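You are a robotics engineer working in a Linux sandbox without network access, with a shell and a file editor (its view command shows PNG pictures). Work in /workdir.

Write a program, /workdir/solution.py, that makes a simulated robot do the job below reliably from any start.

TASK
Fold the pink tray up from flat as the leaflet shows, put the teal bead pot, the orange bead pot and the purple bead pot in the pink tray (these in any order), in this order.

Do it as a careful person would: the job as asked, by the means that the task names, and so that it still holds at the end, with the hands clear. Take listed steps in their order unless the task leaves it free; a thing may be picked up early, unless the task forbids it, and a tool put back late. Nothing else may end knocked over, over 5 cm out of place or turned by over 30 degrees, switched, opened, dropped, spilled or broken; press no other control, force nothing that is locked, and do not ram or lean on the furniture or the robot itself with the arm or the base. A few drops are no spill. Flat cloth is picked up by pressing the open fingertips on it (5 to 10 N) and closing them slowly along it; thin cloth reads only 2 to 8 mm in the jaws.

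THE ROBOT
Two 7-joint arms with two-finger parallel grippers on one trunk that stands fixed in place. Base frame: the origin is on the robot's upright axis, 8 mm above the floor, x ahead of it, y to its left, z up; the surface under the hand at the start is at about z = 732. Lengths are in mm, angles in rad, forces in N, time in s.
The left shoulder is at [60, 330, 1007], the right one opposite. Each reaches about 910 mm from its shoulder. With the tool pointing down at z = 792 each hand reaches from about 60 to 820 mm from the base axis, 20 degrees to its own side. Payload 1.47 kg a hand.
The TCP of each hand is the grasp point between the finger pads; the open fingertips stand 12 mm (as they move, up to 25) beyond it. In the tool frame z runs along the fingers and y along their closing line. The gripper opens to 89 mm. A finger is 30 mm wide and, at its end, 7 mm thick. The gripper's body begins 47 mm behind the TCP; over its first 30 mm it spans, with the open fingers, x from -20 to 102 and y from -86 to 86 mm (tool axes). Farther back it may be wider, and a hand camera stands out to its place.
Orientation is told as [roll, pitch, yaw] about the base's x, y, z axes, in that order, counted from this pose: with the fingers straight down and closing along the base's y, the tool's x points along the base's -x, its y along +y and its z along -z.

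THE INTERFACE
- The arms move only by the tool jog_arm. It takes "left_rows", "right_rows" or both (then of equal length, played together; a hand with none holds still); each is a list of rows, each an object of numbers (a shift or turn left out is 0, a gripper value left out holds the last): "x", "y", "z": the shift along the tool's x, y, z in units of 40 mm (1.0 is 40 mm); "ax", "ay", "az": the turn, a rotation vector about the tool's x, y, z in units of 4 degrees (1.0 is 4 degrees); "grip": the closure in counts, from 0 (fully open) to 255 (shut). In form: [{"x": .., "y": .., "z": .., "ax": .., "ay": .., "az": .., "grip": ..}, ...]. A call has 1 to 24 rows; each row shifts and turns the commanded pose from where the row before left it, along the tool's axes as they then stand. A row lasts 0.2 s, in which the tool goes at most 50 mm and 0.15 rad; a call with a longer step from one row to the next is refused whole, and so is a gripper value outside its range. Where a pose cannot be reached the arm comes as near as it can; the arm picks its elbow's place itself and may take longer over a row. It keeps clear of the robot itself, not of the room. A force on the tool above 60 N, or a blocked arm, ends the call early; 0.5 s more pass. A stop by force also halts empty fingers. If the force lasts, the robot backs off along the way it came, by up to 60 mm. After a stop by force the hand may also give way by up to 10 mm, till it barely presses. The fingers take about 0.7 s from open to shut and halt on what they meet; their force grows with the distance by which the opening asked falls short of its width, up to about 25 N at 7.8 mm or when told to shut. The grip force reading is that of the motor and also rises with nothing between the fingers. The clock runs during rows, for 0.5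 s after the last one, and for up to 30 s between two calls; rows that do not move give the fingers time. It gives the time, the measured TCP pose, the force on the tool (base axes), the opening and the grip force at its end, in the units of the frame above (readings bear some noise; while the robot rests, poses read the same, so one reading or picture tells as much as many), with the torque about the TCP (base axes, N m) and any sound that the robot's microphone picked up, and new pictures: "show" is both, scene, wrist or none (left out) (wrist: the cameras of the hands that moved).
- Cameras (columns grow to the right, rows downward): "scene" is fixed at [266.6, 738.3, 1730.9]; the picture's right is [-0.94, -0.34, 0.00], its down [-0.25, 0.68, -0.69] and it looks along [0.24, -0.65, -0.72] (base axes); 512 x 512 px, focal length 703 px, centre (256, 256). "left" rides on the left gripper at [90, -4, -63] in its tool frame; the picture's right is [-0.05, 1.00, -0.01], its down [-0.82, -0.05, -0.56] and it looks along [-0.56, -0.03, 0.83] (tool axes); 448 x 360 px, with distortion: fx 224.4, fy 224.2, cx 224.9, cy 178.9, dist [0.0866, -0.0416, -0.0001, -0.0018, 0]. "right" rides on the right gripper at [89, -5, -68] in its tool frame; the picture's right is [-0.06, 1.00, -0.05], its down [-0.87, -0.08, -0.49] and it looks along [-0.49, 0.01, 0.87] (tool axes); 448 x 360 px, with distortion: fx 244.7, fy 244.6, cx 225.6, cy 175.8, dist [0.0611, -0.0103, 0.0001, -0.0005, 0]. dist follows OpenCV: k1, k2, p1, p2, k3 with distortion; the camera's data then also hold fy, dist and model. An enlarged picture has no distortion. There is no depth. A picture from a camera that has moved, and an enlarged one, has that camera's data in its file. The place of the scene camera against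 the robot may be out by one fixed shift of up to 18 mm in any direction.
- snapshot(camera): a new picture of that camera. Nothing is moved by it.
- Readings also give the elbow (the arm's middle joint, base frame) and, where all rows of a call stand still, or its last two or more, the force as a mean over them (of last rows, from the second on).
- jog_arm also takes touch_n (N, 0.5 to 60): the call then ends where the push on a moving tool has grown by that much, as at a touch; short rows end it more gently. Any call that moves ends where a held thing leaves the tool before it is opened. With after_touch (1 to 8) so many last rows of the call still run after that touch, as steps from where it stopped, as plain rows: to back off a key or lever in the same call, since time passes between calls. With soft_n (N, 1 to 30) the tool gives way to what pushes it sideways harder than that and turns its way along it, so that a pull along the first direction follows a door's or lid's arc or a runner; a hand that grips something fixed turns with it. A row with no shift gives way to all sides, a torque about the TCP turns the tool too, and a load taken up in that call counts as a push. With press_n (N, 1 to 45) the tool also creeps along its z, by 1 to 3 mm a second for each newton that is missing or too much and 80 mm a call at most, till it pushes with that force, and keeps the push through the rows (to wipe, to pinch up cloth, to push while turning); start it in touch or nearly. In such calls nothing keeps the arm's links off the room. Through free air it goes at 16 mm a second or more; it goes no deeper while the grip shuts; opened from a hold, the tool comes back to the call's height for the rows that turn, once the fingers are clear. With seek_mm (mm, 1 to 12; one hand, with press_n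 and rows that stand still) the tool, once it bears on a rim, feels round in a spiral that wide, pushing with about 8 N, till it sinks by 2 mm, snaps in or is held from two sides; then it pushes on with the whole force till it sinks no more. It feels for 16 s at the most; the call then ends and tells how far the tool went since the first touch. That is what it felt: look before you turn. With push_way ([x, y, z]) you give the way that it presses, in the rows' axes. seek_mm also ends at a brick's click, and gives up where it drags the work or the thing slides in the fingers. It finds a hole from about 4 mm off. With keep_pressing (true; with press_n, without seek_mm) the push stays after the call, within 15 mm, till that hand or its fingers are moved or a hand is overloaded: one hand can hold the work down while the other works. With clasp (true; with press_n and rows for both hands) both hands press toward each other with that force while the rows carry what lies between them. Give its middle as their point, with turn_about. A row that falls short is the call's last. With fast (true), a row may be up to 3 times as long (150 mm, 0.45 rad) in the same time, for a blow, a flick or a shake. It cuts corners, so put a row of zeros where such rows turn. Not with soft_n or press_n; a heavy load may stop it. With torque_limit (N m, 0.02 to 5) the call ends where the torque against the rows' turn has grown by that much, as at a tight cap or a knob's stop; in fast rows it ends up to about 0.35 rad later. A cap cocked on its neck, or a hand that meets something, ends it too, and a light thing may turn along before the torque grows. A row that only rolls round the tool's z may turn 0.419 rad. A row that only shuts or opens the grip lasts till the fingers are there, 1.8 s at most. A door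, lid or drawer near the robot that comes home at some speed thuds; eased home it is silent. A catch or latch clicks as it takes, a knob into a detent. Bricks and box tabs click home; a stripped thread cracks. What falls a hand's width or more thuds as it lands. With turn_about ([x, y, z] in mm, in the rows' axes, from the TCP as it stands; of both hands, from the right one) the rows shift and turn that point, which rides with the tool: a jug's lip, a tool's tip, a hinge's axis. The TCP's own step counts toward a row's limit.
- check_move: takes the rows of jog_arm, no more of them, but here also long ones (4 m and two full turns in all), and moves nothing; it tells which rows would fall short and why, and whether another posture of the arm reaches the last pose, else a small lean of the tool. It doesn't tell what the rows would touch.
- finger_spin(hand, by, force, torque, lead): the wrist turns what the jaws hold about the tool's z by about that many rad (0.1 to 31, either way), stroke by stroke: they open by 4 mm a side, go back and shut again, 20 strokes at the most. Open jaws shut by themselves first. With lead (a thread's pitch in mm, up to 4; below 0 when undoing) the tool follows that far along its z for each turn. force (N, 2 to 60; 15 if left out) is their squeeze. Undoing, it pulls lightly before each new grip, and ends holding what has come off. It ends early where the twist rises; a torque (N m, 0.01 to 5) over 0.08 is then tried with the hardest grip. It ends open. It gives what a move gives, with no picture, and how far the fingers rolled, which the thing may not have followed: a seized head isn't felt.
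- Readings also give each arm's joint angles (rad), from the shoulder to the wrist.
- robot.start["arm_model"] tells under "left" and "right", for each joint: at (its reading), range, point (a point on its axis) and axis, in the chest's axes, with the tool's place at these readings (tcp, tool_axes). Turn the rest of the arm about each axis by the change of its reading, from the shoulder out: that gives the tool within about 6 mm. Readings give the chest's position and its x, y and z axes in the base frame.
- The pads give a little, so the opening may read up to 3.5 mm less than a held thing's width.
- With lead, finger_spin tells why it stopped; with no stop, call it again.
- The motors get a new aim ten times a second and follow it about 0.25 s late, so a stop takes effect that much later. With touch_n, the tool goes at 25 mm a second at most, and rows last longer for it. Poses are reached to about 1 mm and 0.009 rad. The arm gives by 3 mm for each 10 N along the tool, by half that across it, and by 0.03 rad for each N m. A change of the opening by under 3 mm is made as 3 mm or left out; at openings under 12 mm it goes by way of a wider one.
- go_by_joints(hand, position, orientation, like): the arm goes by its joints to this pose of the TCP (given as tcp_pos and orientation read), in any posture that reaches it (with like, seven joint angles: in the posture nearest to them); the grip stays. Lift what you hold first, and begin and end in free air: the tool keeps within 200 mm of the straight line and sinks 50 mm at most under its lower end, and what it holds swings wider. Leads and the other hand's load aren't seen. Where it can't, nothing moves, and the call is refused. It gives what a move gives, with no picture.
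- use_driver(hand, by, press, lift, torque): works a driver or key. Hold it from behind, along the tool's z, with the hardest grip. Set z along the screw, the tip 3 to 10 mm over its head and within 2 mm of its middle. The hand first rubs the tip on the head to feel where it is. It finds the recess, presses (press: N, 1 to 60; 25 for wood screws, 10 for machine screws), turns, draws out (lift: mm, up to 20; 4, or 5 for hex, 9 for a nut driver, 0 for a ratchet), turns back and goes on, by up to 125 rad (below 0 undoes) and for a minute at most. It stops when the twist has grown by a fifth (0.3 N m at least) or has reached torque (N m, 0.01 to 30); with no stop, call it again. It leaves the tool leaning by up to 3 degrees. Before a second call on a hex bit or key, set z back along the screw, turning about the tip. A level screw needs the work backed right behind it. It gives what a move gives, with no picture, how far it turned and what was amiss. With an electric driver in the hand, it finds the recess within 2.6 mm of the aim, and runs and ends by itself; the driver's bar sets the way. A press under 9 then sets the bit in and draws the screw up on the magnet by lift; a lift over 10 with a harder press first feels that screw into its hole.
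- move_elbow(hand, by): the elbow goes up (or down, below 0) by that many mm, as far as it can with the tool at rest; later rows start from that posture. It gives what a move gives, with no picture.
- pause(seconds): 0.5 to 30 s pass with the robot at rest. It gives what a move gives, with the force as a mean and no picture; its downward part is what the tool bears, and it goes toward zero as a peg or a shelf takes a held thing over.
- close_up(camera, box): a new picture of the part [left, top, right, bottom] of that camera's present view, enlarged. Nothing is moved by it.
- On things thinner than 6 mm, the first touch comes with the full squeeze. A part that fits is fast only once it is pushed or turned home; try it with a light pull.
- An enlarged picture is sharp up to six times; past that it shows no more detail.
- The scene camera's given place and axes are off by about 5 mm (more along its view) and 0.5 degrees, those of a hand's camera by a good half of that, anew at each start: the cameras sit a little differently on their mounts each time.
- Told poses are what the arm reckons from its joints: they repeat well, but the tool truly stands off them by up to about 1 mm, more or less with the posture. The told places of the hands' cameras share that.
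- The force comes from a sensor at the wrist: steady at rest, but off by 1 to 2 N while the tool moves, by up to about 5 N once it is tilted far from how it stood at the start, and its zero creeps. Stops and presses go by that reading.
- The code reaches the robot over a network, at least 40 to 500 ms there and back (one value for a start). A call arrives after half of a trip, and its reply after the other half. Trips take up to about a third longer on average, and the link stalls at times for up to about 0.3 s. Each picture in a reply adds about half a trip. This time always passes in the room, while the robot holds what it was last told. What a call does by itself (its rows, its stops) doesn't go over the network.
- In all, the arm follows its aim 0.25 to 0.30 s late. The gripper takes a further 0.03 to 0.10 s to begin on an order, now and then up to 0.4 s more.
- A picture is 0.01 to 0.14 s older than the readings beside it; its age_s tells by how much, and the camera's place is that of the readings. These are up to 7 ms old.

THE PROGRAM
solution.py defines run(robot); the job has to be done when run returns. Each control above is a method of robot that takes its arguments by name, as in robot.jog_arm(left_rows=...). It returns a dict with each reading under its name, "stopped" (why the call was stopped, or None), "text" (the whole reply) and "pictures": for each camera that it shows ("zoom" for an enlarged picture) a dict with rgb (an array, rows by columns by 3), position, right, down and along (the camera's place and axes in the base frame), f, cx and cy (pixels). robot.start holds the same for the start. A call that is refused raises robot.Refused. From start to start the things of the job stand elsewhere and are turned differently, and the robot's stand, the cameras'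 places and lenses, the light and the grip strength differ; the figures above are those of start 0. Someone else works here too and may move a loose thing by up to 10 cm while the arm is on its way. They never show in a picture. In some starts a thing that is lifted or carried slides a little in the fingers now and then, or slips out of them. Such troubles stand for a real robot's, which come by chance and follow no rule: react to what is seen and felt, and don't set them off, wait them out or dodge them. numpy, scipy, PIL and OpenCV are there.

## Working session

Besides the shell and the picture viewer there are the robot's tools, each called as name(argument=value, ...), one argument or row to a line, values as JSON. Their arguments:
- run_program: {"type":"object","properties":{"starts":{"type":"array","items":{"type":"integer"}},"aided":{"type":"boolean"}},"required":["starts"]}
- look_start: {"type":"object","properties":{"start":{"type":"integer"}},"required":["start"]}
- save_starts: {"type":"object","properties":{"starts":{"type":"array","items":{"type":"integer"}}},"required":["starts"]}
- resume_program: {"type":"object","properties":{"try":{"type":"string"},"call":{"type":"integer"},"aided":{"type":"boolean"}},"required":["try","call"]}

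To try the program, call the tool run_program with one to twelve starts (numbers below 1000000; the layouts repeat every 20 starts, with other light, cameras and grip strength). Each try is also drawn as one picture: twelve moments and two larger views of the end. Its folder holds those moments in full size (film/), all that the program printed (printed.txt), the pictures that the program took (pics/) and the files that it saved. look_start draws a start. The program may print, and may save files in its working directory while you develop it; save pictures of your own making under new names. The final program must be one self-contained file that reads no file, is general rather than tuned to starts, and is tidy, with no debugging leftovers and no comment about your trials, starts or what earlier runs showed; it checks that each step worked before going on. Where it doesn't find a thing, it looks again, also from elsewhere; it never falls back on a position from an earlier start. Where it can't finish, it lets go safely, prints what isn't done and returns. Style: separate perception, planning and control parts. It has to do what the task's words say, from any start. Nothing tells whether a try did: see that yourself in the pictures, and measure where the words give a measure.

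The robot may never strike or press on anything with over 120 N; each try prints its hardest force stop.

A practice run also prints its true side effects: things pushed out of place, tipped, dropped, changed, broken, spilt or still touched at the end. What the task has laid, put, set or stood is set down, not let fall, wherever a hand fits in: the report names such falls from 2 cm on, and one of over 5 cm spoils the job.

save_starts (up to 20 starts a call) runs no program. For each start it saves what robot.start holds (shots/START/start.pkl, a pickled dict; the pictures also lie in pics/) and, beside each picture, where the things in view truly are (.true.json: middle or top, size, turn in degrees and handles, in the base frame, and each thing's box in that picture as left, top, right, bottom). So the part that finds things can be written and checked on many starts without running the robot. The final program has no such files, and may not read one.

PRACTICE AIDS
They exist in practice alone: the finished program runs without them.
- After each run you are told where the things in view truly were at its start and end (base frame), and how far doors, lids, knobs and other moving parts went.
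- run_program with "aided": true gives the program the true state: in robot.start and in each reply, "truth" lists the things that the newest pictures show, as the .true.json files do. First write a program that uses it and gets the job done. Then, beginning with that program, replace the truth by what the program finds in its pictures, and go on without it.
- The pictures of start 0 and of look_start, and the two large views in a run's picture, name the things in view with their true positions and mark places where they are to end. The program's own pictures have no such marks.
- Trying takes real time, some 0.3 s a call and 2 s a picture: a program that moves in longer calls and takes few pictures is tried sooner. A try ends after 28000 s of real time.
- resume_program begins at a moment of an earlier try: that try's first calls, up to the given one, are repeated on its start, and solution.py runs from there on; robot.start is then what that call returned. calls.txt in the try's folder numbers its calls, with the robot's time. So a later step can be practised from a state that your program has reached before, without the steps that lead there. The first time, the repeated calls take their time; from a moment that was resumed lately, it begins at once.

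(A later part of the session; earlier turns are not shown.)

run_program(
  starts=[1010,1031,1052,1073,1094,1115,1136,1157,1178,1199],
)

```text
start 1010: the program ran to its end; ended at 634 s after 364 calls; force stops 0; side effects: none; picture: runs/094_start1010/film.png
truly, at the start (base frame, mm): pink tray middle [533.0, 40.0, 745.0], turned -109.0 degrees; bead pot middle [585.0, -245.0, 774.0], turned -81.0 degrees; pink tray inside top [536.0, 39.0, 746.0], turned -109.0 degrees; bead pot middle [528.0, -322.0, 774.0], turned 127.0 degrees; bead pot middle [488.0, -394.0, 774.0], turned 106.0 degrees; spray bottle middle [626.0, -504.0, 879.0], turned -154.0 degrees; glue bottle middle [317.0, -499.0, 832.0], turned 110.0 degrees; pink tray front wall middle [456.0, 68.0, 745.0], turned to -0.0 degrees (shut 90.0, open 0.0); pot board middle [533.0, -310.0, 750.0], turned 149.0 degrees; pink tray left front ear middle [497.0, 179.0, 745.0], turned to -0.0 degrees (shut 90.0, open 0.0); pink tray left outer wall middle [572.0, 153.0, 745.0], turned to 0.0 degrees (shut 90.0, open 0.0); pink tray left wall top middle [581.0, 176.0, 745.0], turned to -0.0 degrees (shut 90.0, open 0.0); pink tray right front ear middle [418.0, -45.0, 745.0], turned to -0.0 degrees (shut 90.0, open 0.0); pink tray left inner wall middle [589.0, 200.0, 745.0], turned to -0.0 degrees (shut 90.0, open 0.0); pink tray right outer wall middle [493.0, -72.0, 745.0], turned to 0.0 degrees (shut 90.0, open 0.0); pink tray back wall middle [610.0, 13.0, 745.0], turned to -0.0 degrees (shut 90.0, open 0.0)
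truly, at the end (base frame, mm): pink tray middle [475.0, 63.0, 745.0], turned -91.0 degrees; bead pot middle [474.0, 117.0, 765.0], turned -82.0 degrees; pink tray inside top [479.0, 63.0, 746.0], turned -91.0 degrees; bead pot middle [474.0, 63.0, 765.0], turned 126.0 degrees; bead pot middle [474.0, 9.0, 765.0], turned 105.0 degrees; pink tray left wall top middle [476.0, 156.0, 791.0], turned to 88.9 degrees (shut 90.0, open 0.0); pink tray right wall top middle [473.0, -31.0, 791.0], turned to 89.1 degrees (shut 90.0, open 0.0); pink tray left outer wall middle [476.0, 159.0, 768.0], turned to 89.4 degrees (shut 90.0, open 0.0); pink tray right outer wall middle [473.0, -33.0, 768.0], turned to 89.4 degrees (shut 90.0, open 0.0); pink tray left inner wall middle [476.0, 154.0, 769.0], turned to 90.2 degrees (shut 90.0, open 0.0); pink tray right inner wall middle [473.0, -29.0, 769.0], turned to 91.4 degrees (shut 90.0, open 0.0); pink tray left back ear middle [510.0, 156.0, 767.0], turned to 89.5 degrees (shut 90.0, open 0.0); pink tray right back ear middle [506.0, -32.0, 767.0], turned to 89.5 degrees (shut 90.0, open 0.0); pink tray left front ear middle [443.0, 157.0, 766.0], turned to 89.5 degrees (shut 90.0, open 0.0); pink tray right front ear middle [440.0, -30.0, 766.0], turned to 89.5 degrees (shut 90.0, open 0.0); pink tray front wall middle [416.0, 64.0, 768.0], turned to 90.6 degrees (shut 90.0, open 0.0)
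truly, parts that move: pink tray front wall turns from 90 (shut) to 0 (open) degrees: -0 at the start, -0 to 135.5 on the way, 90.6 at the end; pink tray left front ear turns from 90 (shut) to 0 (open) degrees: -0 at the start, -0.1 to 120.9 on the way, 89.5 at the end; pink tray left outer wall turns from 90 (shut) to 0 (open) degrees: 0 at the start, 0 to 90.5 on the way, 89.4 at the end; pink tray left wall top turns from 90 (shut) to 0 (open) degrees: -0 at the start, -0 to 101.8 on the way, 88.9 at the end; pink tray right front ear turns from 90 (shut) to 0 (open) degrees: -0 at the start, -0.1 to 120.3 on the way, 89.5 at the end; pink tray left inner wall turns from 90 (shut) to 0 (open) degrees: -0 at the start, -0 to 105.7 on the way, 90.2 at the end; pink tray right outer wall turns from 90 (shut) to 0 (open) degrees: 0 at the start, 0 to 90.5 on the way, 89.4 at the end; pink tray back wall turns from 90 (shut) to 0 (open) degrees: -0 at the start, -0 to 136.4 on the way, 89.2 at the end
The tray is folded and the three pots are in it.

start 1031: the program ran to its end; ended at 511 s after 289 calls; force stops 0; side effects: none; picture: runs/094_start1031/film.png
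truly, at the start (base frame, mm): pink tray middle [445.0, 198.0, 733.0], turned -85.0 degrees; bead pot middle [393.0, -86.0, 763.0], turned -40.0 degrees; pink tray inside top [449.0, 198.0, 734.0], turned -85.0 degrees; bead pot middle [446.0, -138.0, 763.0], turned 85.0 degrees; bead pot middle [517.0, -174.0, 763.0], turned 85.0 degrees; pot board middle [453.0, -138.0, 738.0], turned -127.0 degrees; pink tray left outer wall middle [435.0, 316.0, 733.0], turned to 0.0 degrees (shut 90.0, open 0.0); pink tray back wall middle [527.0, 205.0, 733.0], turned to -0.0 degrees (shut 90.0, open 0.0); pink tray left back ear middle [514.0, 323.0, 733.0], turned to 0.0 degrees (shut 90.0, open 0.0); pink tray left wall top middle [433.0, 342.0, 733.0], turned to -0.0 degrees (shut 90.0, open 0.0); pink tray left inner wall middle [430.0, 366.0, 733.0], turned to -0.0 degrees (shut 90.0, open 0.0); pink tray front wall middle [364.0, 191.0, 733.0], turned to -0.0 degrees (shut 90.0, open 0.0); pink tray left front ear middle [355.0, 309.0, 733.0], turned to -0.0 degrees (shut 90.0, open 0.0); gift tray leaflet middle [719.0, 204.0, 864.0], turned -82.0 degrees; bottle of distilled water middle [572.0, -363.0, 827.0], turned 2.0 degrees; pink tray right inner wall middle [460.0, 29.0, 733.0], turned to -0.0 degrees (shut 90.0, open 0.0)
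truly, at the end (base frame, mm): pink tray middle [414.0, 211.0, 733.0], turned -89.0 degrees; bead pot middle [393.0, -86.0, 763.0], turned -40.0 degrees; pink tray inside top [418.0, 211.0, 734.0], turned -89.0 degrees; bead pot middle [446.0, -138.0, 763.0], turned 85.0 degrees; pink tray left back ear middle [454.0, 311.0, 760.0], turned to 74.5 degrees (shut 90.0, open 0.0); pink tray left inner wall middle [412.0, 366.0, 775.0], turned to 1.3 degrees (shut 90.0, open 0.0); pink tray left wall top middle [412.0, 347.0, 760.0], turned to 1.3 degrees (shut 90.0, open 0.0); pink tray left front ear middle [372.0, 310.0, 760.0], turned to 76.0 degrees (shut 90.0, open 0.0); pink tray left outer wall middle [413.0, 326.0, 746.0], turned to 34.2 degrees (shut 90.0, open 0.0); pink tray right inner wall middle [415.0, 107.0, 781.0], turned to 58.2 degrees (shut 90.0, open 0.0); pink tray right wall top middle [415.0, 86.0, 771.0], turned to 49.7 degrees (shut 90.0, open 0.0); pink tray right back ear middle [456.0, 113.0, 761.0], turned to 79.8 degrees (shut 90.0, open 0.0); pink tray right front ear middle [375.0, 111.0, 760.0], turned to 77.2 degrees (shut 90.0, open 0.0); pink tray right outer wall middle [415.0, 100.0, 751.0], turned to 50.2 degrees (shut 90.0, open 0.0); pink tray back wall middle [479.0, 211.0, 755.0], turned to 73.0 degrees (shut 90.0, open 0.0); pink tray front wall middle [349.0, 210.0, 755.0], turned to 74.6 degrees (shut 90.0, open 0.0)
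truly, parts that move: pink tray left outer wall turns from 90 (shut) to 0 (open) degrees: 0 at the start, 0 to 39.2 on the way, 34.2 at the end; pink tray back wall turns from 90 (shut) to 0 (open) degrees: -0 at the start, -0 to 136 on the way, 73 at the end; pink tray left back ear turns from 90 (shut) to 0 (open) degrees: 0 at the start, -0.2 to 120.4 on the way, 74.5 at the end; pink tray left wall top turns from 90 (shut) to 0 (open) degrees: -0 at the start, -0 to 7.7 on the way, 1.3 at the end; pink tray left inner wall turns from 90 (shut) to 0 (open) degrees: -0 at the start, -0 to 7 on the way, 1.3 at the end; pink tray front wall turns from 90 (shut) to 0 (open) degrees: -0 at the start, -0 to 135.4 on the way, 74.6 at the end; pink tray left front ear turns from 90 (shut) to 0 (open) degrees: -0 at the start, -0.1 to 121.2 on the way, 76 at the end; pink tray right inner wall turns from 90 (shut) to 0 (open) degrees: -0 at the start, -0 to 108.1 on the way, 58.2 at the end
Stopped: the tabs of the right end do not click home. Not done: roll the ends over and lock them; put the pots in.

start 1052: the program ran to its end; ended at 607 s after 363 calls; force stops 0; side effects: none; picture: runs/094_start1052/film.png
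truly, at the start (base frame, mm): pink tray middle [491.0, 143.0, 746.0], turned 107.0 degrees; bead pot middle [507.0, -328.0, 775.0], turned 82.0 degrees; pink tray inside top [488.0, 142.0, 747.0], turned 107.0 degrees; bead pot middle [525.0, -257.0, 775.0], turned -15.0 degrees; bead pot middle [548.0, -159.0, 775.0], turned 175.0 degrees; pink tray back wall middle [413.0, 120.0, 746.0], turned to -0.0 degrees (shut 90.0, open 0.0); pink tray left back ear middle [448.0, 6.0, 746.0], turned to 0.0 degrees (shut 90.0, open 0.0); pot board middle [520.0, -250.0, 751.0], turned -13.0 degrees; pink tray right back ear middle [381.0, 234.0, 746.0], turned to -0.0 degrees (shut 90.0, open 0.0); pink tray left outer wall middle [525.0, 29.0, 746.0], turned to 0.0 degrees (shut 90.0, open 0.0); pink tray left wall top middle [532.0, 5.0, 746.0], turned to -0.0 degrees (shut 90.0, open 0.0); pink tray right outer wall middle [457.0, 257.0, 746.0], turned to 0.0 degrees (shut 90.0, open 0.0); pink tray left inner wall middle [540.0, -19.0, 746.0], turned to -0.0 degrees (shut 90.0, open 0.0); pink tray front wall middle [570.0, 166.0, 746.0], turned to -0.0 degrees (shut 90.0, open 0.0); pink tray right wall top middle [450.0, 281.0, 746.0], turned to -0.0 degrees (shut 90.0, open 0.0); pink tray left front ear middle [602.0, 52.0, 746.0], turned to -0.0 degrees (shut 90.0, open 0.0)
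truly, at the end (base frame, mm): pink tray middle [461.0, 130.0, 746.0], turned 90.0 degrees; bead pot middle [461.0, 74.0, 765.0], turned 82.0 degrees; pink tray inside top [457.0, 130.0, 747.0], turned 90.0 degrees; bead pot middle [459.0, 127.0, 765.0], turned -14.0 degrees; bead pot middle [461.0, 181.0, 765.0], turned 175.0 degrees; pink tray right wall top middle [460.0, 224.0, 792.0], turned to 88.9 degrees (shut 90.0, open 0.0); pink tray left wall top middle [461.0, 36.0, 792.0], turned to 89.1 degrees (shut 90.0, open 0.0); pink tray right outer wall middle [460.0, 226.0, 769.0], turned to 89.4 degrees (shut 90.0, open 0.0); pink tray right inner wall middle [460.0, 221.0, 769.0], turned to 90.2 degrees (shut 90.0, open 0.0); pink tray left outer wall middle [461.0, 34.0, 769.0], turned to 89.4 degrees (shut 90.0, open 0.0); pink tray left inner wall middle [461.0, 38.0, 769.0], turned to 91.4 degrees (shut 90.0, open 0.0); pink tray right front ear middle [493.0, 224.0, 767.0], turned to 89.5 degrees (shut 90.0, open 0.0); pink tray right back ear middle [427.0, 223.0, 767.0], turned to 89.5 degrees (shut 90.0, open 0.0); pink tray left back ear middle [428.0, 36.0, 767.0], turned to 89.5 degrees (shut 90.0, open 0.0); pink tray left front ear middle [495.0, 37.0, 767.0], turned to 89.5 degrees (shut 90.0, open 0.0); pink tray front wall middle [519.0, 130.0, 769.0], turned to 89.5 degrees (shut 90.0, open 0.0)
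truly, parts that move: pink tray back wall turns from 90 (shut) to 0 (open) degrees: -0 at the start, -0 to 135.9 on the way, 89.5 at the end; pink tray left back ear turns from 90 (shut) to 0 (open) degrees: 0 at the start, 0 to 119.7 on the way, 89.5 at the end; pink tray right back ear turns from 90 (shut) to 0 (open) degrees: -0 at the start, -0.1 to 120.7 on the way, 89.5 at the end; pink tray left outer wall turns from 90 (shut) to 0 (open) degrees: 0 at the start, 0 to 90.5 on the way, 89.4 at the end; pink tray left wall top turns from 90 (shut) to 0 (open) degrees: -0 at the start, -0 to 100.4 on the way, 89.1 at the end; pink tray right outer wall turns from 90 (shut) to 0 (open) degrees: 0 at the start, 0 to 90.6 on the way, 89.4 at the end; pink tray left inner wall turns from 90 (shut) to 0 (open) degrees: -0 at the start, -0 to 107.3 on the way, 91.4 at the end; pink tray front wall turns from 90 (shut) to 0 (open) degrees: -0 at the start, -0 to 136.7 on the way, 89.5 at the end
The tray is folded and the three pots are in it.

start 1073: the program ran to its end; ended at 617 s after 364 calls; force stops 0; side effects: none; picture: runs/094_start1073/film.png
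truly, at the start (base frame, mm): pink tray middle [530.0, 107.0, 735.0], turned -106.0 degrees; bead pot middle [552.0, -315.0, 762.0], turned 52.0 degrees; pink tray inside top [533.0, 106.0, 736.0], turned -106.0 degrees; bead pot middle [511.0, -233.0, 762.0], turned -14.0 degrees; bead pot middle [470.0, -173.0, 762.0], turned -42.0 degrees; pink tray right front ear middle [420.0, 16.0, 735.0], turned to -0.0 degrees (shut 90.0, open 0.0); pink tray front wall middle [451.0, 130.0, 735.0], turned to -0.0 degrees (shut 90.0, open 0.0); pot board middle [508.0, -239.0, 740.0], turned 27.0 degrees; pink tray right outer wall middle [496.0, -7.0, 735.0], turned to 0.0 degrees (shut 90.0, open 0.0); pink tray right wall top middle [489.0, -31.0, 735.0], turned to -0.0 degrees (shut 90.0, open 0.0); pink tray right inner wall middle [482.0, -55.0, 735.0], turned to -0.0 degrees (shut 90.0, open 0.0); pink tray left front ear middle [486.0, 244.0, 735.0], turned to -0.0 degrees (shut 90.0, open 0.0); pink tray right back ear middle [573.0, -29.0, 735.0], turned to -0.0 degrees (shut 90.0, open 0.0); pink tray back wall middle [608.0, 85.0, 735.0], turned to -0.0 degrees (shut 90.0, open 0.0); pink tray left outer wall middle [563.0, 222.0, 735.0], turned to 0.0 degrees (shut 90.0, open 0.0); pink tray left wall top middle [570.0, 246.0, 735.0], turned to -0.0 degrees (shut 90.0, open 0.0)
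truly, at the end (base frame, mm): pink tray middle [476.0, 134.0, 735.0], turned -91.0 degrees; bead pot middle [474.0, 80.0, 753.0], turned 51.0 degrees; pink tray inside top [480.0, 134.0, 736.0], turned -91.0 degrees; bead pot middle [478.0, 134.0, 753.0], turned -14.0 degrees; bead pot middle [476.0, 189.0, 753.0], turned -43.0 degrees; pink tray right wall top middle [475.0, 40.0, 781.0], turned to 88.8 degrees (shut 90.0, open 0.0); pink tray left wall top middle [478.0, 228.0, 781.0], turned to 89.6 degrees (shut 90.0, open 0.0); pink tray right outer wall middle [475.0, 38.0, 758.0], turned to 89.5 degrees (shut 90.0, open 0.0); pink tray left outer wall middle [478.0, 230.0, 758.0], turned to 89.4 degrees (shut 90.0, open 0.0); pink tray right inner wall middle [475.0, 43.0, 759.0], turned to 91.8 degrees (shut 90.0, open 0.0); pink tray left inner wall middle [478.0, 225.0, 759.0], turned to 89.5 degrees (shut 90.0, open 0.0); pink tray right front ear middle [442.0, 41.0, 756.0], turned to 89.5 degrees (shut 90.0, open 0.0); pink tray right back ear middle [508.0, 40.0, 756.0], turned to 89.5 degrees (shut 90.0, open 0.0); pink tray left front ear middle [445.0, 228.0, 756.0], turned to 89.5 degrees (shut 90.0, open 0.0); pink tray left back ear middle [511.0, 227.0, 756.0], turned to 89.5 degrees (shut 90.0, open 0.0); pink tray front wall middle [418.0, 135.0, 758.0], turned to 90.7 degrees (shut 90.0, open 0.0)
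truly, parts that move: pink tray right front ear turns from 90 (shut) to 0 (open) degrees: -0 at the start, -0.1 to 119.6 on the way, 89.5 at the end; pink tray front wall turns from 90 (shut) to 0 (open) degrees: -0 at the start, -0 to 135.7 on the way, 90.7 at the end; pink tray right outer wall turns from 90 (shut) to 0 (open) degrees: 0 at the start, 0 to 90.6 on the way, 89.5 at the end; pink tray right wall top turns from 90 (shut) to 0 (open) degrees: -0 at the start, -0 to 101.3 on the way, 88.8 at the end; pink tray right inner wall turns from 90 (shut) to 0 (open) degrees: -0 at the start, -0 to 106.4 on the way, 91.8 at the end; pink tray left front ear turns from 90 (shut) to 0 (open) degrees: -0 at the start, -0.2 to 120.5 on the way, 89.5 at the end; pink tray right back ear turns from 90 (shut) to 0 (open) degrees: -0 at the start, -0.2 to 121.9 on the way, 89.5 at the end; pink tray back wall turns from 90 (shut) to 0 (open) degrees: -0 at the start, -0 to 136 on the way, 90.7 at the end
The tray is folded and the three pots are in it.

start 1094: the program ran to its end; ended at 590 s after 364 calls; force stops 0; side effects: none; picture: runs/094_start1094/film.png
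truly, at the start (base frame, mm): pink tray middle [515.0, 107.0, 744.0], turned 109.0 degrees; bead pot middle [390.0, -143.0, 774.0], turned -138.0 degrees; pink tray inside top [511.0, 106.0, 745.0], turned 109.0 degrees; bead pot middle [468.0, -178.0, 774.0], turned -88.0 degrees; bead pot middle [550.0, -210.0, 774.0], turned -149.0 degrees; pot board middle [471.0, -170.0, 750.0], turned -114.0 degrees; pink tray back wall middle [438.0, 80.0, 744.0], turned to -0.0 degrees (shut 90.0, open 0.0); bottle of distilled water middle [634.0, -355.0, 839.0], turned -100.0 degrees; pink tray right back ear middle [401.0, 193.0, 744.0], turned to -0.0 degrees (shut 90.0, open 0.0); pink tray right outer wall middle [476.0, 219.0, 744.0], turned to 0.0 degrees (shut 90.0, open 0.0); pink tray right wall top middle [468.0, 243.0, 744.0], turned to -0.0 degrees (shut 90.0, open 0.0); pink tray left back ear middle [478.0, -31.0, 744.0], turned to 0.0 degrees (shut 90.0, open 0.0); pink tray front wall middle [592.0, 134.0, 744.0], turned to -0.0 degrees (shut 90.0, open 0.0); pink tray left outer wall middle [554.0, -6.0, 744.0], turned to 0.0 degrees (shut 90.0, open 0.0); pink tray right inner wall middle [460.0, 267.0, 744.0], turned to -0.0 degrees (shut 90.0, open 0.0); pink tray left inner wall middle [570.0, -53.0, 744.0], turned to -0.0 degrees (shut 90.0, open 0.0)
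truly, at the end (base frame, mm): pink tray middle [472.0, 154.0, 744.0], turned 92.0 degrees; bead pot middle [468.0, 210.0, 764.0], turned -151.0 degrees; pink tray inside top [468.0, 154.0, 745.0], turned 92.0 degrees; bead pot middle [471.0, 154.0, 764.0], turned -85.0 degrees; bead pot middle [474.0, 100.0, 764.0], turned -147.0 degrees; pink tray left wall top middle [475.0, 60.0, 791.0], turned to 89.2 degrees (shut 90.0, open 0.0); pink tray right wall top middle [468.0, 248.0, 791.0], turned to 88.5 degrees (shut 90.0, open 0.0); pink tray left outer wall middle [475.0, 58.0, 768.0], turned to 89.5 degrees (shut 90.0, open 0.0); pink tray left inner wall middle [475.0, 62.0, 768.0], turned to 91.4 degrees (shut 90.0, open 0.0); pink tray right outer wall middle [468.0, 250.0, 768.0], turned to 89.4 degrees (shut 90.0, open 0.0); pink tray right inner wall middle [468.0, 245.0, 768.0], turned to 90.6 degrees (shut 90.0, open 0.0); pink tray left back ear middle [442.0, 59.0, 766.0], turned to 89.5 degrees (shut 90.0, open 0.0); pink tray left front ear middle [508.0, 62.0, 766.0], turned to 89.5 degrees (shut 90.0, open 0.0); pink tray right back ear middle [435.0, 246.0, 766.0], turned to 89.5 degrees (shut 90.0, open 0.0); pink tray right front ear middle [501.0, 249.0, 766.0], turned to 89.5 degrees (shut 90.0, open 0.0); pink tray back wall middle [414.0, 152.0, 768.0], turned to 90.6 degrees (shut 90.0, open 0.0)
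truly, parts that move: pink tray back wall turns from 90 (shut) to 0 (open) degrees: -0 at the start, -0 to 135.1 on the way, 90.6 at the end; pink tray right back ear turns from 90 (shut) to 0 (open) degrees: -0 at the start, -0.1 to 120.2 on the way, 89.5 at the end; pink tray right outer wall turns from 90 (shut) to 0 (open) degrees: 0 at the start, 0 to 90.6 on the way, 89.4 at the end; pink tray right wall top turns from 90 (shut) to 0 (open) degrees: -0 at the start, -0 to 102.5 on the way, 88.5 at the end; pink tray left back ear turns from 90 (shut) to 0 (open) degrees: 0 at the start, -0.1 to 123.4 on the way, 89.5 at the end; pink tray front wall turns from 90 (shut) to 0 (open) degrees: -0 at the start, -0 to 136.2 on the way, 90.1 at the end; pink tray left outer wall turns from 90 (shut) to 0 (open) degrees: 0 at the start, 0 to 90.6 on the way, 89.5 at the end; pink tray right inner wall turns from 90 (shut) to 0 (open) degrees: -0 at the start, -0 to 104.9 on the way, 90.6 at the end
The tray is folded and the three pots are in it.

start 1115: the program ran to its end; ended at 684 s after 365 calls; force stops 0; side effects: none; picture: runs/094_start1115/film.png
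truly, at the start (base frame, mm): pink tray middle [478.0, 137.0, 734.0], turned -155.0 degrees; bead pot middle [428.0, -146.0, 764.0], turned 132.0 degrees; pink tray inside top [480.0, 134.0, 735.0], turned -155.0 degrees; bead pot middle [508.0, -124.0, 764.0], turned -163.0 degrees; bead pot middle [585.0, -83.0, 764.0], turned 0.0 degrees; pink tray front wall middle [444.0, 211.0, 734.0], turned to -0.0 degrees (shut 90.0, open 0.0); pink tray left front ear middle [552.0, 260.0, 734.0], turned to -0.0 degrees (shut 90.0, open 0.0); glue bottle middle [510.0, -292.0, 821.0], turned 88.0 degrees; pink tray left outer wall middle [586.0, 188.0, 734.0], turned to 0.0 degrees (shut 90.0, open 0.0); pink tray right front ear middle [337.0, 159.0, 734.0], turned to -0.0 degrees (shut 90.0, open 0.0); pink tray left wall top middle [609.0, 199.0, 734.0], turned to -0.0 degrees (shut 90.0, open 0.0); pink tray left inner wall middle [631.0, 210.0, 734.0], turned to -0.0 degrees (shut 90.0, open 0.0); pot board middle [500.0, -119.0, 740.0], turned -72.0 degrees; pink tray right outer wall middle [371.0, 87.0, 734.0], turned to 0.0 degrees (shut 90.0, open 0.0); pink tray back wall middle [513.0, 64.0, 734.0], turned to -0.0 degrees (shut 90.0, open 0.0); bottle of distilled water middle [655.0, -220.0, 829.0], turned 67.0 degrees
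truly, at the end (base frame, mm): pink tray middle [453.0, 168.0, 734.0], turned -93.0 degrees; bead pot middle [451.0, 114.0, 753.0], turned 130.0 degrees; pink tray inside top [457.0, 168.0, 735.0], turned -93.0 degrees; bead pot middle [454.0, 168.0, 753.0], turned 179.0 degrees; bead pot middle [456.0, 221.0, 753.0], turned -3.0 degrees; pink tray left wall top middle [458.0, 262.0, 781.0], turned to 88.9 degrees (shut 90.0, open 0.0); pink tray right wall top middle [449.0, 74.0, 781.0], turned to 88.6 degrees (shut 90.0, open 0.0); pink tray left outer wall middle [458.0, 264.0, 758.0], turned to 89.4 degrees (shut 90.0, open 0.0); pink tray right outer wall middle [449.0, 72.0, 758.0], turned to 89.4 degrees (shut 90.0, open 0.0); pink tray left inner wall middle [458.0, 259.0, 758.0], turned to 90.2 degrees (shut 90.0, open 0.0); pink tray right inner wall middle [449.0, 77.0, 758.0], turned to 92.0 degrees (shut 90.0, open 0.0); pink tray left back ear middle [491.0, 260.0, 756.0], turned to 89.5 degrees (shut 90.0, open 0.0); pink tray left front ear middle [424.0, 263.0, 756.0], turned to 89.5 degrees (shut 90.0, open 0.0); pink tray right front ear middle [415.0, 76.0, 756.0], turned to 89.5 degrees (shut 90.0, open 0.0); pink tray right back ear middle [482.0, 73.0, 756.0], turned to 89.5 degrees (shut 90.0, open 0.0); pink tray back wall middle [512.0, 165.0, 758.0], turned to 89.2 degrees (shut 90.0, open 0.0)
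truly, parts that move: pink tray front wall turns from 90 (shut) to 0 (open) degrees: -0 at the start, -0 to 135.8 on the way, 89.2 at the end; pink tray left front ear turns from 90 (shut) to 0 (open) degrees: -0 at the start, -0.3 to 119.2 on the way, 89.5 at the end; pink tray left outer wall turns from 90 (shut) to 0 (open) degrees: 0 at the start, 0 to 90.6 on the way, 89.4 at the end; pink tray right front ear turns from 90 (shut) to 0 (open) degrees: -0 at the start, -0.1 to 119.4 on the way, 89.5 at the end; pink tray left wall top turns from 90 (shut) to 0 (open) degrees: -0 at the start, -0 to 100.4 on the way, 88.9 at the end; pink tray left inner wall turns from 90 (shut) to 0 (open) degrees: -0 at the start, -0 to 106.3 on the way, 90.2 at the end; pink tray right outer wall turns from 90 (shut) to 0 (open) degrees: 0 at the start, 0 to 90.5 on the way, 89.4 at the end; pink tray back wall turns from 90 (shut) to 0 (open) degrees: -0 at the start, -0 to 136.2 on the way, 89.2 at the end
The tray is folded and the three pots are in it.

start 1136: the program ran to its end; ended at 514 s after 304 calls; force stops 0; side effects: none; picture: runs/094_start1136/film.png
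truly, at the start (base frame, mm): pink tray middle [614.0, 21.0, 741.0], turned -115.0 degrees; bead pot middle [545.0, -324.0, 769.0], turned -20.0 degrees; pink tray inside top [618.0, 20.0, 742.0], turned -115.0 degrees; bead pot middle [523.0, -244.0, 770.0], turned 79.0 degrees; bead pot middle [531.0, -166.0, 771.0], turned -35.0 degrees; pink tray front wall middle [540.0, 55.0, 741.0], turned to 0.0 degrees (shut 90.0, open 0.0); pink tray left front ear middle [591.0, 163.0, 741.0], turned to 0.0 degrees (shut 90.0, open 0.0); pot board middle [536.0, -242.0, 747.0], turned 4.0 degrees; pink tray right front ear middle [492.0, -53.0, 741.0], turned to -0.0 degrees (shut 90.0, open 0.0); pink tray right inner wall middle [543.0, -132.0, 741.0], turned to 0.1 degrees (shut 90.0, open 0.0); pink tray right wall top middle [554.0, -110.0, 741.0], turned to -0.0 degrees (shut 90.0, open 0.0); pink tray left outer wall middle [664.0, 129.0, 741.0], turned to 0.0 degrees (shut 90.0, open 0.0); pink tray right outer wall middle [564.0, -87.0, 741.0], turned to -0.0 degrees (shut 90.0, open 0.0); pink tray left wall top middle [674.0, 152.0, 741.0], turned to -0.0 degrees (shut 90.0, open 0.0); pink tray left inner wall middle [685.0, 175.0, 741.0], turned to -0.0 degrees (shut 90.0, open 0.0); pink tray back wall middle [688.0, -13.0, 741.0], turned to -0.0 degrees (shut 90.0, open 0.0)
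truly, at the end (base frame, mm): pink tray middle [514.0, 130.0, 741.0], turned -86.0 degrees; pink tray inside top [518.0, 130.0, 742.0], turned -86.0 degrees; bead pot middle [533.0, -161.0, 769.0], turned -35.0 degrees; pink tray right front ear middle [478.0, 28.0, 770.0], turned to 75.5 degrees (shut 90.0, open 0.0); pink tray right back ear middle [563.0, 33.0, 770.0], turned to 75.5 degrees (shut 90.0, open 0.0); pink tray right outer wall middle [522.0, 12.0, 746.0], turned to 12.0 degrees (shut 90.0, open 0.0); pink tray right wall top middle [524.0, -13.0, 751.0], turned to 4.5 degrees (shut 90.0, open 0.0); pink tray left back ear middle [550.0, 233.0, 770.0], turned to 75.0 degrees (shut 90.0, open 0.0); pink tray right inner wall middle [525.0, -33.0, 765.0], turned to 19.2 degrees (shut 90.0, open 0.0); pink tray left front ear middle [465.0, 227.0, 770.0], turned to 75.5 degrees (shut 90.0, open 0.0); pink tray left wall top middle [505.0, 266.0, 768.0], turned to 1.3 degrees (shut 90.0, open 0.0); pink tray left inner wall middle [504.0, 286.0, 783.0], turned to 1.3 degrees (shut 90.0, open 0.0); pink tray left outer wall middle [506.0, 245.0, 754.0], turned to 33.9 degrees (shut 90.0, open 0.0); pink tray front wall middle [448.0, 126.0, 763.0], turned to 70.1 degrees (shut 90.0, open 0.0); pink tray back wall middle [580.0, 135.0, 763.0], turned to 70.4 degrees (shut 90.0, open 0.0); pot board middle [537.0, -238.0, 746.0], turned 4.0 degrees
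truly, parts that move: pink tray front wall turns from 90 (shut) to 0 (open) degrees: 0 at the start, 0 to 135.6 on the way, 70.1 at the end; pink tray left front ear turns from 90 (shut) to 0 (open) degrees: 0 at the start, -0.1 to 117.8 on the way, 75.5 at the end; pink tray right front ear turns from 90 (shut) to 0 (open) degrees: -0 at the start, -0.1 to 121.5 on the way, 75.5 at the end; pink tray right inner wall turns from 90 (shut) to 0 (open) degrees: 0.1 at the start, 0 to 19.2 on the way, 19.2 at the end; pink tray right wall top turns from 90 (shut) to 0 (open) degrees: -0 at the start, -0.1 to 7.4 on the way, 4.5 at the end; pink tray left outer wall turns from 90 (shut) to 0 (open) degrees: 0 at the start, 0 to 37.7 on the way, 33.9 at the end; pink tray right outer wall turns from 90 (shut) to 0 (open) degrees: -0 at the start, -0 to 38.5 on the way, 12 at the end; pink tray left wall top turns from 90 (shut) to 0 (open) degrees: -0 at the start, -0 to 7.8 on the way, 1.3 at the end
Stopped: the right hand fell short of its goal. Not done: roll the ends over and lock them; put the pots in.

start 1157: the program ran to its end; ended at 114 s after 79 calls; force stops 0; side effects: none; picture: runs/094_start1157/film.png
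truly, at the start (base frame, mm): pink tray middle [453.0, 103.0, 749.0], turned -117.0 degrees; bead pot middle [568.0, -278.0, 778.0], turned -58.0 degrees; pink tray inside top [457.0, 101.0, 750.0], turned -117.0 degrees; bead pot middle [512.0, -238.0, 778.0], turned 17.0 degrees; bead pot middle [449.0, -166.0, 778.0], turned -163.0 degrees; glue bottle middle [494.0, -417.0, 836.0], turned 107.0 degrees; pink tray front wall middle [380.0, 140.0, 749.0], turned to -0.0 degrees (shut 90.0, open 0.0); pot board middle [510.0, -231.0, 754.0], turned 48.0 degrees; pink tray left front ear middle [435.0, 245.0, 749.0], turned to -0.0 degrees (shut 90.0, open 0.0); pink tray left outer wall middle [507.0, 209.0, 749.0], turned to 0.0 degrees (shut 90.0, open 0.0); pink tray left wall top middle [518.0, 232.0, 749.0], turned to -0.0 degrees (shut 90.0, open 0.0); pink tray left inner wall middle [529.0, 254.0, 749.0], turned to -0.0 degrees (shut 90.0, open 0.0); pink tray back wall middle [526.0, 66.0, 749.0], turned to -0.0 degrees (shut 90.0, open 0.0); pink tray left back ear middle [578.0, 173.0, 749.0], turned to 0.0 degrees (shut 90.0, open 0.0); pink tray right front ear middle [328.0, 33.0, 749.0], turned to -0.0 degrees (shut 90.0, open 0.0); pink tray right outer wall middle [400.0, -3.0, 749.0], turned to 0.0 degrees (shut 90.0, open 0.0)
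truly, at the end (base frame, mm): pink tray middle [453.0, 103.0, 749.0], turned -117.0 degrees; bead pot middle [568.0, -278.0, 778.0], turned -58.0 degrees; pink tray inside top [457.0, 101.0, 750.0], turned -117.0 degrees; bead pot middle [512.0, -238.0, 778.0], turned 17.0 degrees; bead pot middle [449.0, -166.0, 778.0], turned -163.0 degrees; gift tray leaflet middle [718.0, 166.0, 881.0], turned -90.0 degrees; pink tray left wall top middle [518.0, 232.0, 749.0], turned to -0.0 degrees (shut 90.0, open 0.0); pink tray left inner wall middle [529.0, 254.0, 749.0], turned to -0.0 degrees (shut 90.0, open 0.0); pink tray left outer wall middle [507.0, 209.0, 749.0], turned to 0.0 degrees (shut 90.0, open 0.0); pink tray right back ear middle [471.0, -39.0, 749.0], turned to 0.0 degrees (shut 90.0, open 0.0); pink tray left back ear middle [578.0, 173.0, 749.0], turned to 0.0 degrees (shut 90.0, open 0.0); pink tray left front ear middle [435.0, 245.0, 749.0], turned to 0.0 degrees (shut 90.0, open 0.0); pink tray back wall middle [526.0, 66.0, 749.0], turned to 0.0 degrees (shut 90.0, open 0.0); pink tray right outer wall middle [400.0, -3.0, 749.0], turned to 0.0 degrees (shut 90.0, open 0.0); pink tray right wall top middle [388.0, -26.0, 749.0], turned to -0.0 degrees (shut 90.0, open 0.0); pink tray right inner wall middle [377.0, -48.0, 749.0], turned to -0.0 degrees (shut 90.0, open 0.0)
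truly, parts that move: pink tray front wall turns from 90 (shut) to 0 (open) degrees: -0 at the start, -0 to -0 on the way, 0 at the end; pink tray left front ear turns from 90 (shut) to 0 (open) degrees: -0 at the start, -0 to -0 on the way, 0 at the end; pink tray left outer wall turns from 90 (shut) to 0 (open) degrees: 0 at the start, 0 to 0 on the way, 0 at the end; pink tray left wall top turns from 90 (shut) to 0 (open) degrees: -0 at the start, -0 to -0 on the way, -0 at the end; pink tray left inner wall turns from 90 (shut) to 0 (open) degrees: -0 at the start, -0 to -0 on the way, -0 at the end; pink tray back wall turns from 90 (shut) to 0 (open) degrees: -0 at the start, -0 to -0 on the way, 0 at the end; pink tray left back ear turns from 90 (shut) to 0 (open) degrees: 0 at the start, 0 to 0 on the way, 0 at the end; pink tray right front ear turns from 90 (shut) to 0 (open) degrees: -0 at the start, -0 to -0 on the way, 0 at the end
Stopped: the flat tray could not be measured. Not done: find the flat tray; fold up the long walls; fold in the left ears; fold in the right ears; raise the right end; raise the left end; roll the ends over and lock them; put the pots in.

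start 1178: the program ran to its end; ended at 668 s after 393 calls; force stops 0; side effects: none; picture: runs/094_start1178/film.png
truly, at the start (base frame, mm): pink tray middle [473.0, 53.0, 737.0], turned 112.0 degrees; bead pot middle [297.0, -184.0, 764.0], turned -74.0 degrees; pink tray inside top [469.0, 51.0, 738.0], turned 112.0 degrees; bead pot middle [390.0, -173.0, 764.0], turned 0.0 degrees; bead pot middle [468.0, -189.0, 764.0], turned 10.0 degrees; pink tray right outer wall middle [427.0, 163.0, 737.0], turned to 0.0 degrees (shut 90.0, open 0.0); pink tray right wall top middle [418.0, 186.0, 737.0], turned to -0.0 degrees (shut 90.0, open 0.0); pink tray right inner wall middle [408.0, 209.0, 737.0], turned to -0.0 degrees (shut 90.0, open 0.0); pink tray right front ear middle [501.0, 193.0, 737.0], turned to -0.0 degrees (shut 90.0, open 0.0); pink tray right back ear middle [353.0, 132.0, 737.0], turned to -0.0 degrees (shut 90.0, open 0.0); pink tray front wall middle [548.0, 84.0, 737.0], turned to -0.0 degrees (shut 90.0, open 0.0); pink tray back wall middle [397.0, 22.0, 737.0], turned to -0.0 degrees (shut 90.0, open 0.0); gift tray leaflet middle [703.0, 184.0, 868.0], turned -89.0 degrees; pot board middle [390.0, -179.0, 741.0], turned -93.0 degrees; pink tray left outer wall middle [518.0, -57.0, 737.0], turned to 0.0 degrees (shut 90.0, open 0.0); pink tray left front ear middle [592.0, -27.0, 737.0], turned to -0.0 degrees (shut 90.0, open 0.0)
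truly, at the end (base frame, mm): pink tray middle [425.0, 121.0, 737.0], turned 90.0 degrees; bead pot middle [426.0, 121.0, 755.0], turned -74.0 degrees; pink tray inside top [421.0, 121.0, 738.0], turned 90.0 degrees; bead pot middle [427.0, 175.0, 755.0], turned -31.0 degrees; bead pot middle [427.0, 67.0, 755.0], turned 9.0 degrees; pink tray left wall top middle [425.0, 27.0, 783.0], turned to 89.3 degrees (shut 90.0, open 0.0); pink tray right wall top middle [425.0, 214.0, 783.0], turned to 88.7 degrees (shut 90.0, open 0.0); pink tray left outer wall middle [425.0, 25.0, 760.0], turned to 89.4 degrees (shut 90.0, open 0.0); pink tray left inner wall middle [425.0, 29.0, 760.0], turned to 91.2 degrees (shut 90.0, open 0.0); pink tray right outer wall middle [425.0, 217.0, 760.0], turned to 89.4 degrees (shut 90.0, open 0.0); pink tray right inner wall middle [425.0, 211.0, 760.0], turned to 90.4 degrees (shut 90.0, open 0.0); pink tray left front ear middle [459.0, 27.0, 758.0], turned to 89.5 degrees (shut 90.0, open 0.0); pink tray left back ear middle [392.0, 27.0, 758.0], turned to 89.5 degrees (shut 90.0, open 0.0); pink tray right front ear middle [458.0, 214.0, 758.0], turned to 89.5 degrees (shut 90.0, open 0.0); pink tray right back ear middle [392.0, 214.0, 758.0], turned to 89.5 degrees (shut 90.0, open 0.0); pink tray back wall middle [367.0, 120.0, 760.0], turned to 90.7 degrees (shut 90.0, open 0.0)
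truly, parts that move: pink tray right outer wall turns from 90 (shut) to 0 (open) degrees: 0 at the start, 0 to 90.6 on the way, 89.4 at the end; pink tray right wall top turns from 90 (shut) to 0 (open) degrees: -0 at the start, -0 to 101.3 on the way, 88.7 at the end; pink tray right inner wall turns from 90 (shut) to 0 (open) degrees: -0 at the start, -0 to 106.2 on the way, 90.4 at the end; pink tray right front ear turns from 90 (shut) to 0 (open) degrees: -0 at the start, -0.3 to 117.7 on the way, 89.5 at the end; pink tray right back ear turns from 90 (shut) to 0 (open) degrees: -0 at the start, -0.1 to 118.2 on the way, 89.5 at the end; pink tray front wall turns from 90 (shut) to 0 (open) degrees: -0 at the start, -0 to 136.5 on the way, 89.2 at the end; pink tray back wall turns from 90 (shut) to 0 (open) degrees: -0 at the start, -0 to 135.9 on the way, 90.7 at the end; pink tray left outer wall turns from 90 (shut) to 0 (open) degrees: 0 at the start, 0 to 90.6 on the way, 89.4 at the end
The tray is folded and the three pots are in it.

start 1199: the program ran to its end; ended at 630 s after 370 calls; force stops 0; side effects: none; picture: runs/094_start1199/film.png
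truly, at the start (base frame, mm): pink tray middle [566.0, 123.0, 748.0], turned -67.0 degrees; bead pot middle [467.0, -221.0, 779.0], turned -77.0 degrees; pink tray inside top [570.0, 125.0, 749.0], turned -67.0 degrees; bead pot middle [468.0, -125.0, 779.0], turned 110.0 degrees; bead pot middle [465.0, -52.0, 779.0], turned -130.0 degrees; bottle of distilled water middle [453.0, -412.0, 843.0], turned 151.0 degrees; spray bottle middle [601.0, -382.0, 882.0], turned -170.0 degrees; pot board middle [467.0, -139.0, 754.0], turned 4.0 degrees; pink tray front wall middle [491.0, 91.0, 748.0], turned to -0.0 degrees (shut 90.0, open 0.0); pink tray left front ear middle [447.0, 202.0, 748.0], turned to -0.0 degrees (shut 90.0, open 0.0); pink tray left outer wall middle [520.0, 233.0, 748.0], turned to 0.0 degrees (shut 90.0, open 0.0); pink tray left wall top middle [510.0, 256.0, 748.0], turned to -0.0 degrees (shut 90.0, open 0.0); pink tray left inner wall middle [501.0, 279.0, 748.0], turned to -0.0 degrees (shut 90.0, open 0.0); pink tray right front ear middle [539.0, -17.0, 748.0], turned to -0.0 degrees (shut 90.0, open 0.0); pink tray left back ear middle [594.0, 264.0, 748.0], turned to 0.0 degrees (shut 90.0, open 0.0); pink tray back wall middle [642.0, 155.0, 748.0], turned to -0.0 degrees (shut 90.0, open 0.0)
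truly, at the end (base frame, mm): pink tray middle [479.0, 148.0, 748.0], turned -85.0 degrees; bead pot middle [481.0, 95.0, 768.0], turned -72.0 degrees; pink tray inside top [483.0, 148.0, 749.0], turned -85.0 degrees; bead pot middle [476.0, 149.0, 768.0], turned 115.0 degrees; bead pot middle [474.0, 202.0, 768.0], turned -125.0 degrees; pink tray right wall top middle [487.0, 54.0, 794.0], turned to 89.3 degrees (shut 90.0, open 0.0); pink tray left wall top middle [472.0, 241.0, 794.0], turned to 88.5 degrees (shut 90.0, open 0.0); pink tray right outer wall middle [487.0, 52.0, 771.0], turned to 89.4 degrees (shut 90.0, open 0.0); pink tray right inner wall middle [487.0, 57.0, 772.0], turned to 91.2 degrees (shut 90.0, open 0.0); pink tray left outer wall middle [471.0, 243.0, 771.0], turned to 89.4 degrees (shut 90.0, open 0.0); pink tray left inner wall middle [472.0, 238.0, 772.0], turned to 90.6 degrees (shut 90.0, open 0.0); pink tray right front ear middle [454.0, 52.0, 770.0], turned to 89.5 degrees (shut 90.0, open 0.0); pink tray right back ear middle [520.0, 57.0, 770.0], turned to 89.5 degrees (shut 90.0, open 0.0); pink tray left front ear middle [438.0, 238.0, 770.0], turned to 89.5 degrees (shut 90.0, open 0.0); pink tray left back ear middle [505.0, 244.0, 770.0], turned to 89.5 degrees (shut 90.0, open 0.0); pink tray front wall middle [421.0, 143.0, 771.0], turned to 89.3 degrees (shut 90.0, open 0.0)
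truly, parts that move: pink tray front wall turns from 90 (shut) to 0 (open) degrees: -0 at the start, -0 to 135.7 on the way, 89.3 at the end; pink tray left front ear turns from 90 (shut) to 0 (open) degrees: -0 at the start, -0.1 to 118.7 on the way, 89.5 at the end; pink tray left outer wall turns from 90 (shut) to 0 (open) degrees: 0 at the start, 0 to 90.5 on the way, 89.4 at the end; pink tray left wall top turns from 90 (shut) to 0 (open) degrees: -0 at the start, -0 to 100.7 on the way, 88.5 at the end; pink tray left inner wall turns from 90 (shut) to 0 (open) degrees: -0 at the start, -0 to 102.6 on the way, 90.6 at the end; pink tray right front ear turns from 90 (shut) to 0 (open) degrees: -0 at the start, -0 to 119.5 on the way, 89.5 at the end; pink tray left back ear turns from 90 (shut) to 0 (open) degrees: 0 at the start, -0.2 to 118.8 on the way, 89.5 at the end; pink tray back wall turns from 90 (shut) to 0 (open) degrees: -0 at the start, -0 to 136.7 on the way, 89.3 at the end
The tray is folded and the three pots are in it.
```

```bash
cd /workdir && ls src dev | head -150 && wc -l src/* && for s in 1031 1136 1157; do echo "== $s"; cat runs/094_start$s/printed.txt; ls runs/094_start$s; ls runs/094_start$s/pics | wc -l; done
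```

```text
dev:
e1.py
e10.py
e11.py
e12.py
e13.py
e14.py
e15.py
e16.py
e17.py
e18.py
e19.py
e2.py
e20.py
e21.py
e22.py
e23.py
e24.py
e25.py
e26.py
e27.py
e28.py
e3.py
e4.py
e5.py
e6.py
e7.py
e8.py
e9.py
ed.py
final.sh
hist.py
k2.py
k3.py
kin.py
l1.py
l2.py
l3.py
l4.py
l5.py
l6.py
l7.py
l8.py
l9.py
last.sh
lastn.sh
lib0.py
lib1.py
lib2.py
lib3.py
lids.pkl
m.png
mk.sh
mont.py
o1.py
o2.py
o3.pkl
o3.py
o4.py
o4a.pkl
o4b.pkl
o5.pkl
o5.py
o6.py
pic.py
s1.py
scenes0.png
scenes1.png
solution_079.py
solution_093.py
src_052
src_076
src_078
src_093
src_before_lying
st.py
state.py
state2.py
sum.sh
t1.py
t2.py
t3.py
t4.py
t5.py
t6.py
t7.py
t8.py
tail.py
top.py
truth.py
x1.py
x10.py
x11.py
x12.py
x13.py
x14.py
x15.py
x16.py
x17.py
x18.py
x19.py
x2.py
x3.py
x4.py
x5.py
x6.py
x7.py
x8.py
x9.py

src:
a_base.py
b_see.py
c_see.py
d_plan.py
e_plan.py
f_arms.py
g_job.py
  108 src/a_base.py
  266 src/b_see.py
  189 src/c_see.py
  310 src/d_plan.py
  170 src/e_plan.py
  133 src/f_arms.py
  570 src/g_job.py
 1746 total
== 1031
Stopped: the tabs of the right end do not click home. Not done: roll the ends over and lock them; put the pots in.
calls.txt
film
film.png
pics
printed.txt
solution.py
84
== 1136
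Stopped: the right hand fell short of its goal. Not done: roll the ends over and lock them; put the pots in.
calls.txt
film
film.png
pics
printed.txt
solution.py
96
== 1157
Stopped: the flat tray could not be measured. Not done: find the flat tray; fold up the long walls; fold in the left ears; fold in the right ears; raise the right end; raise the left end; roll the ends over and lock them; put the pots in.
calls.txt
film
film.png
pics
printed.txt
solution.py
56
```

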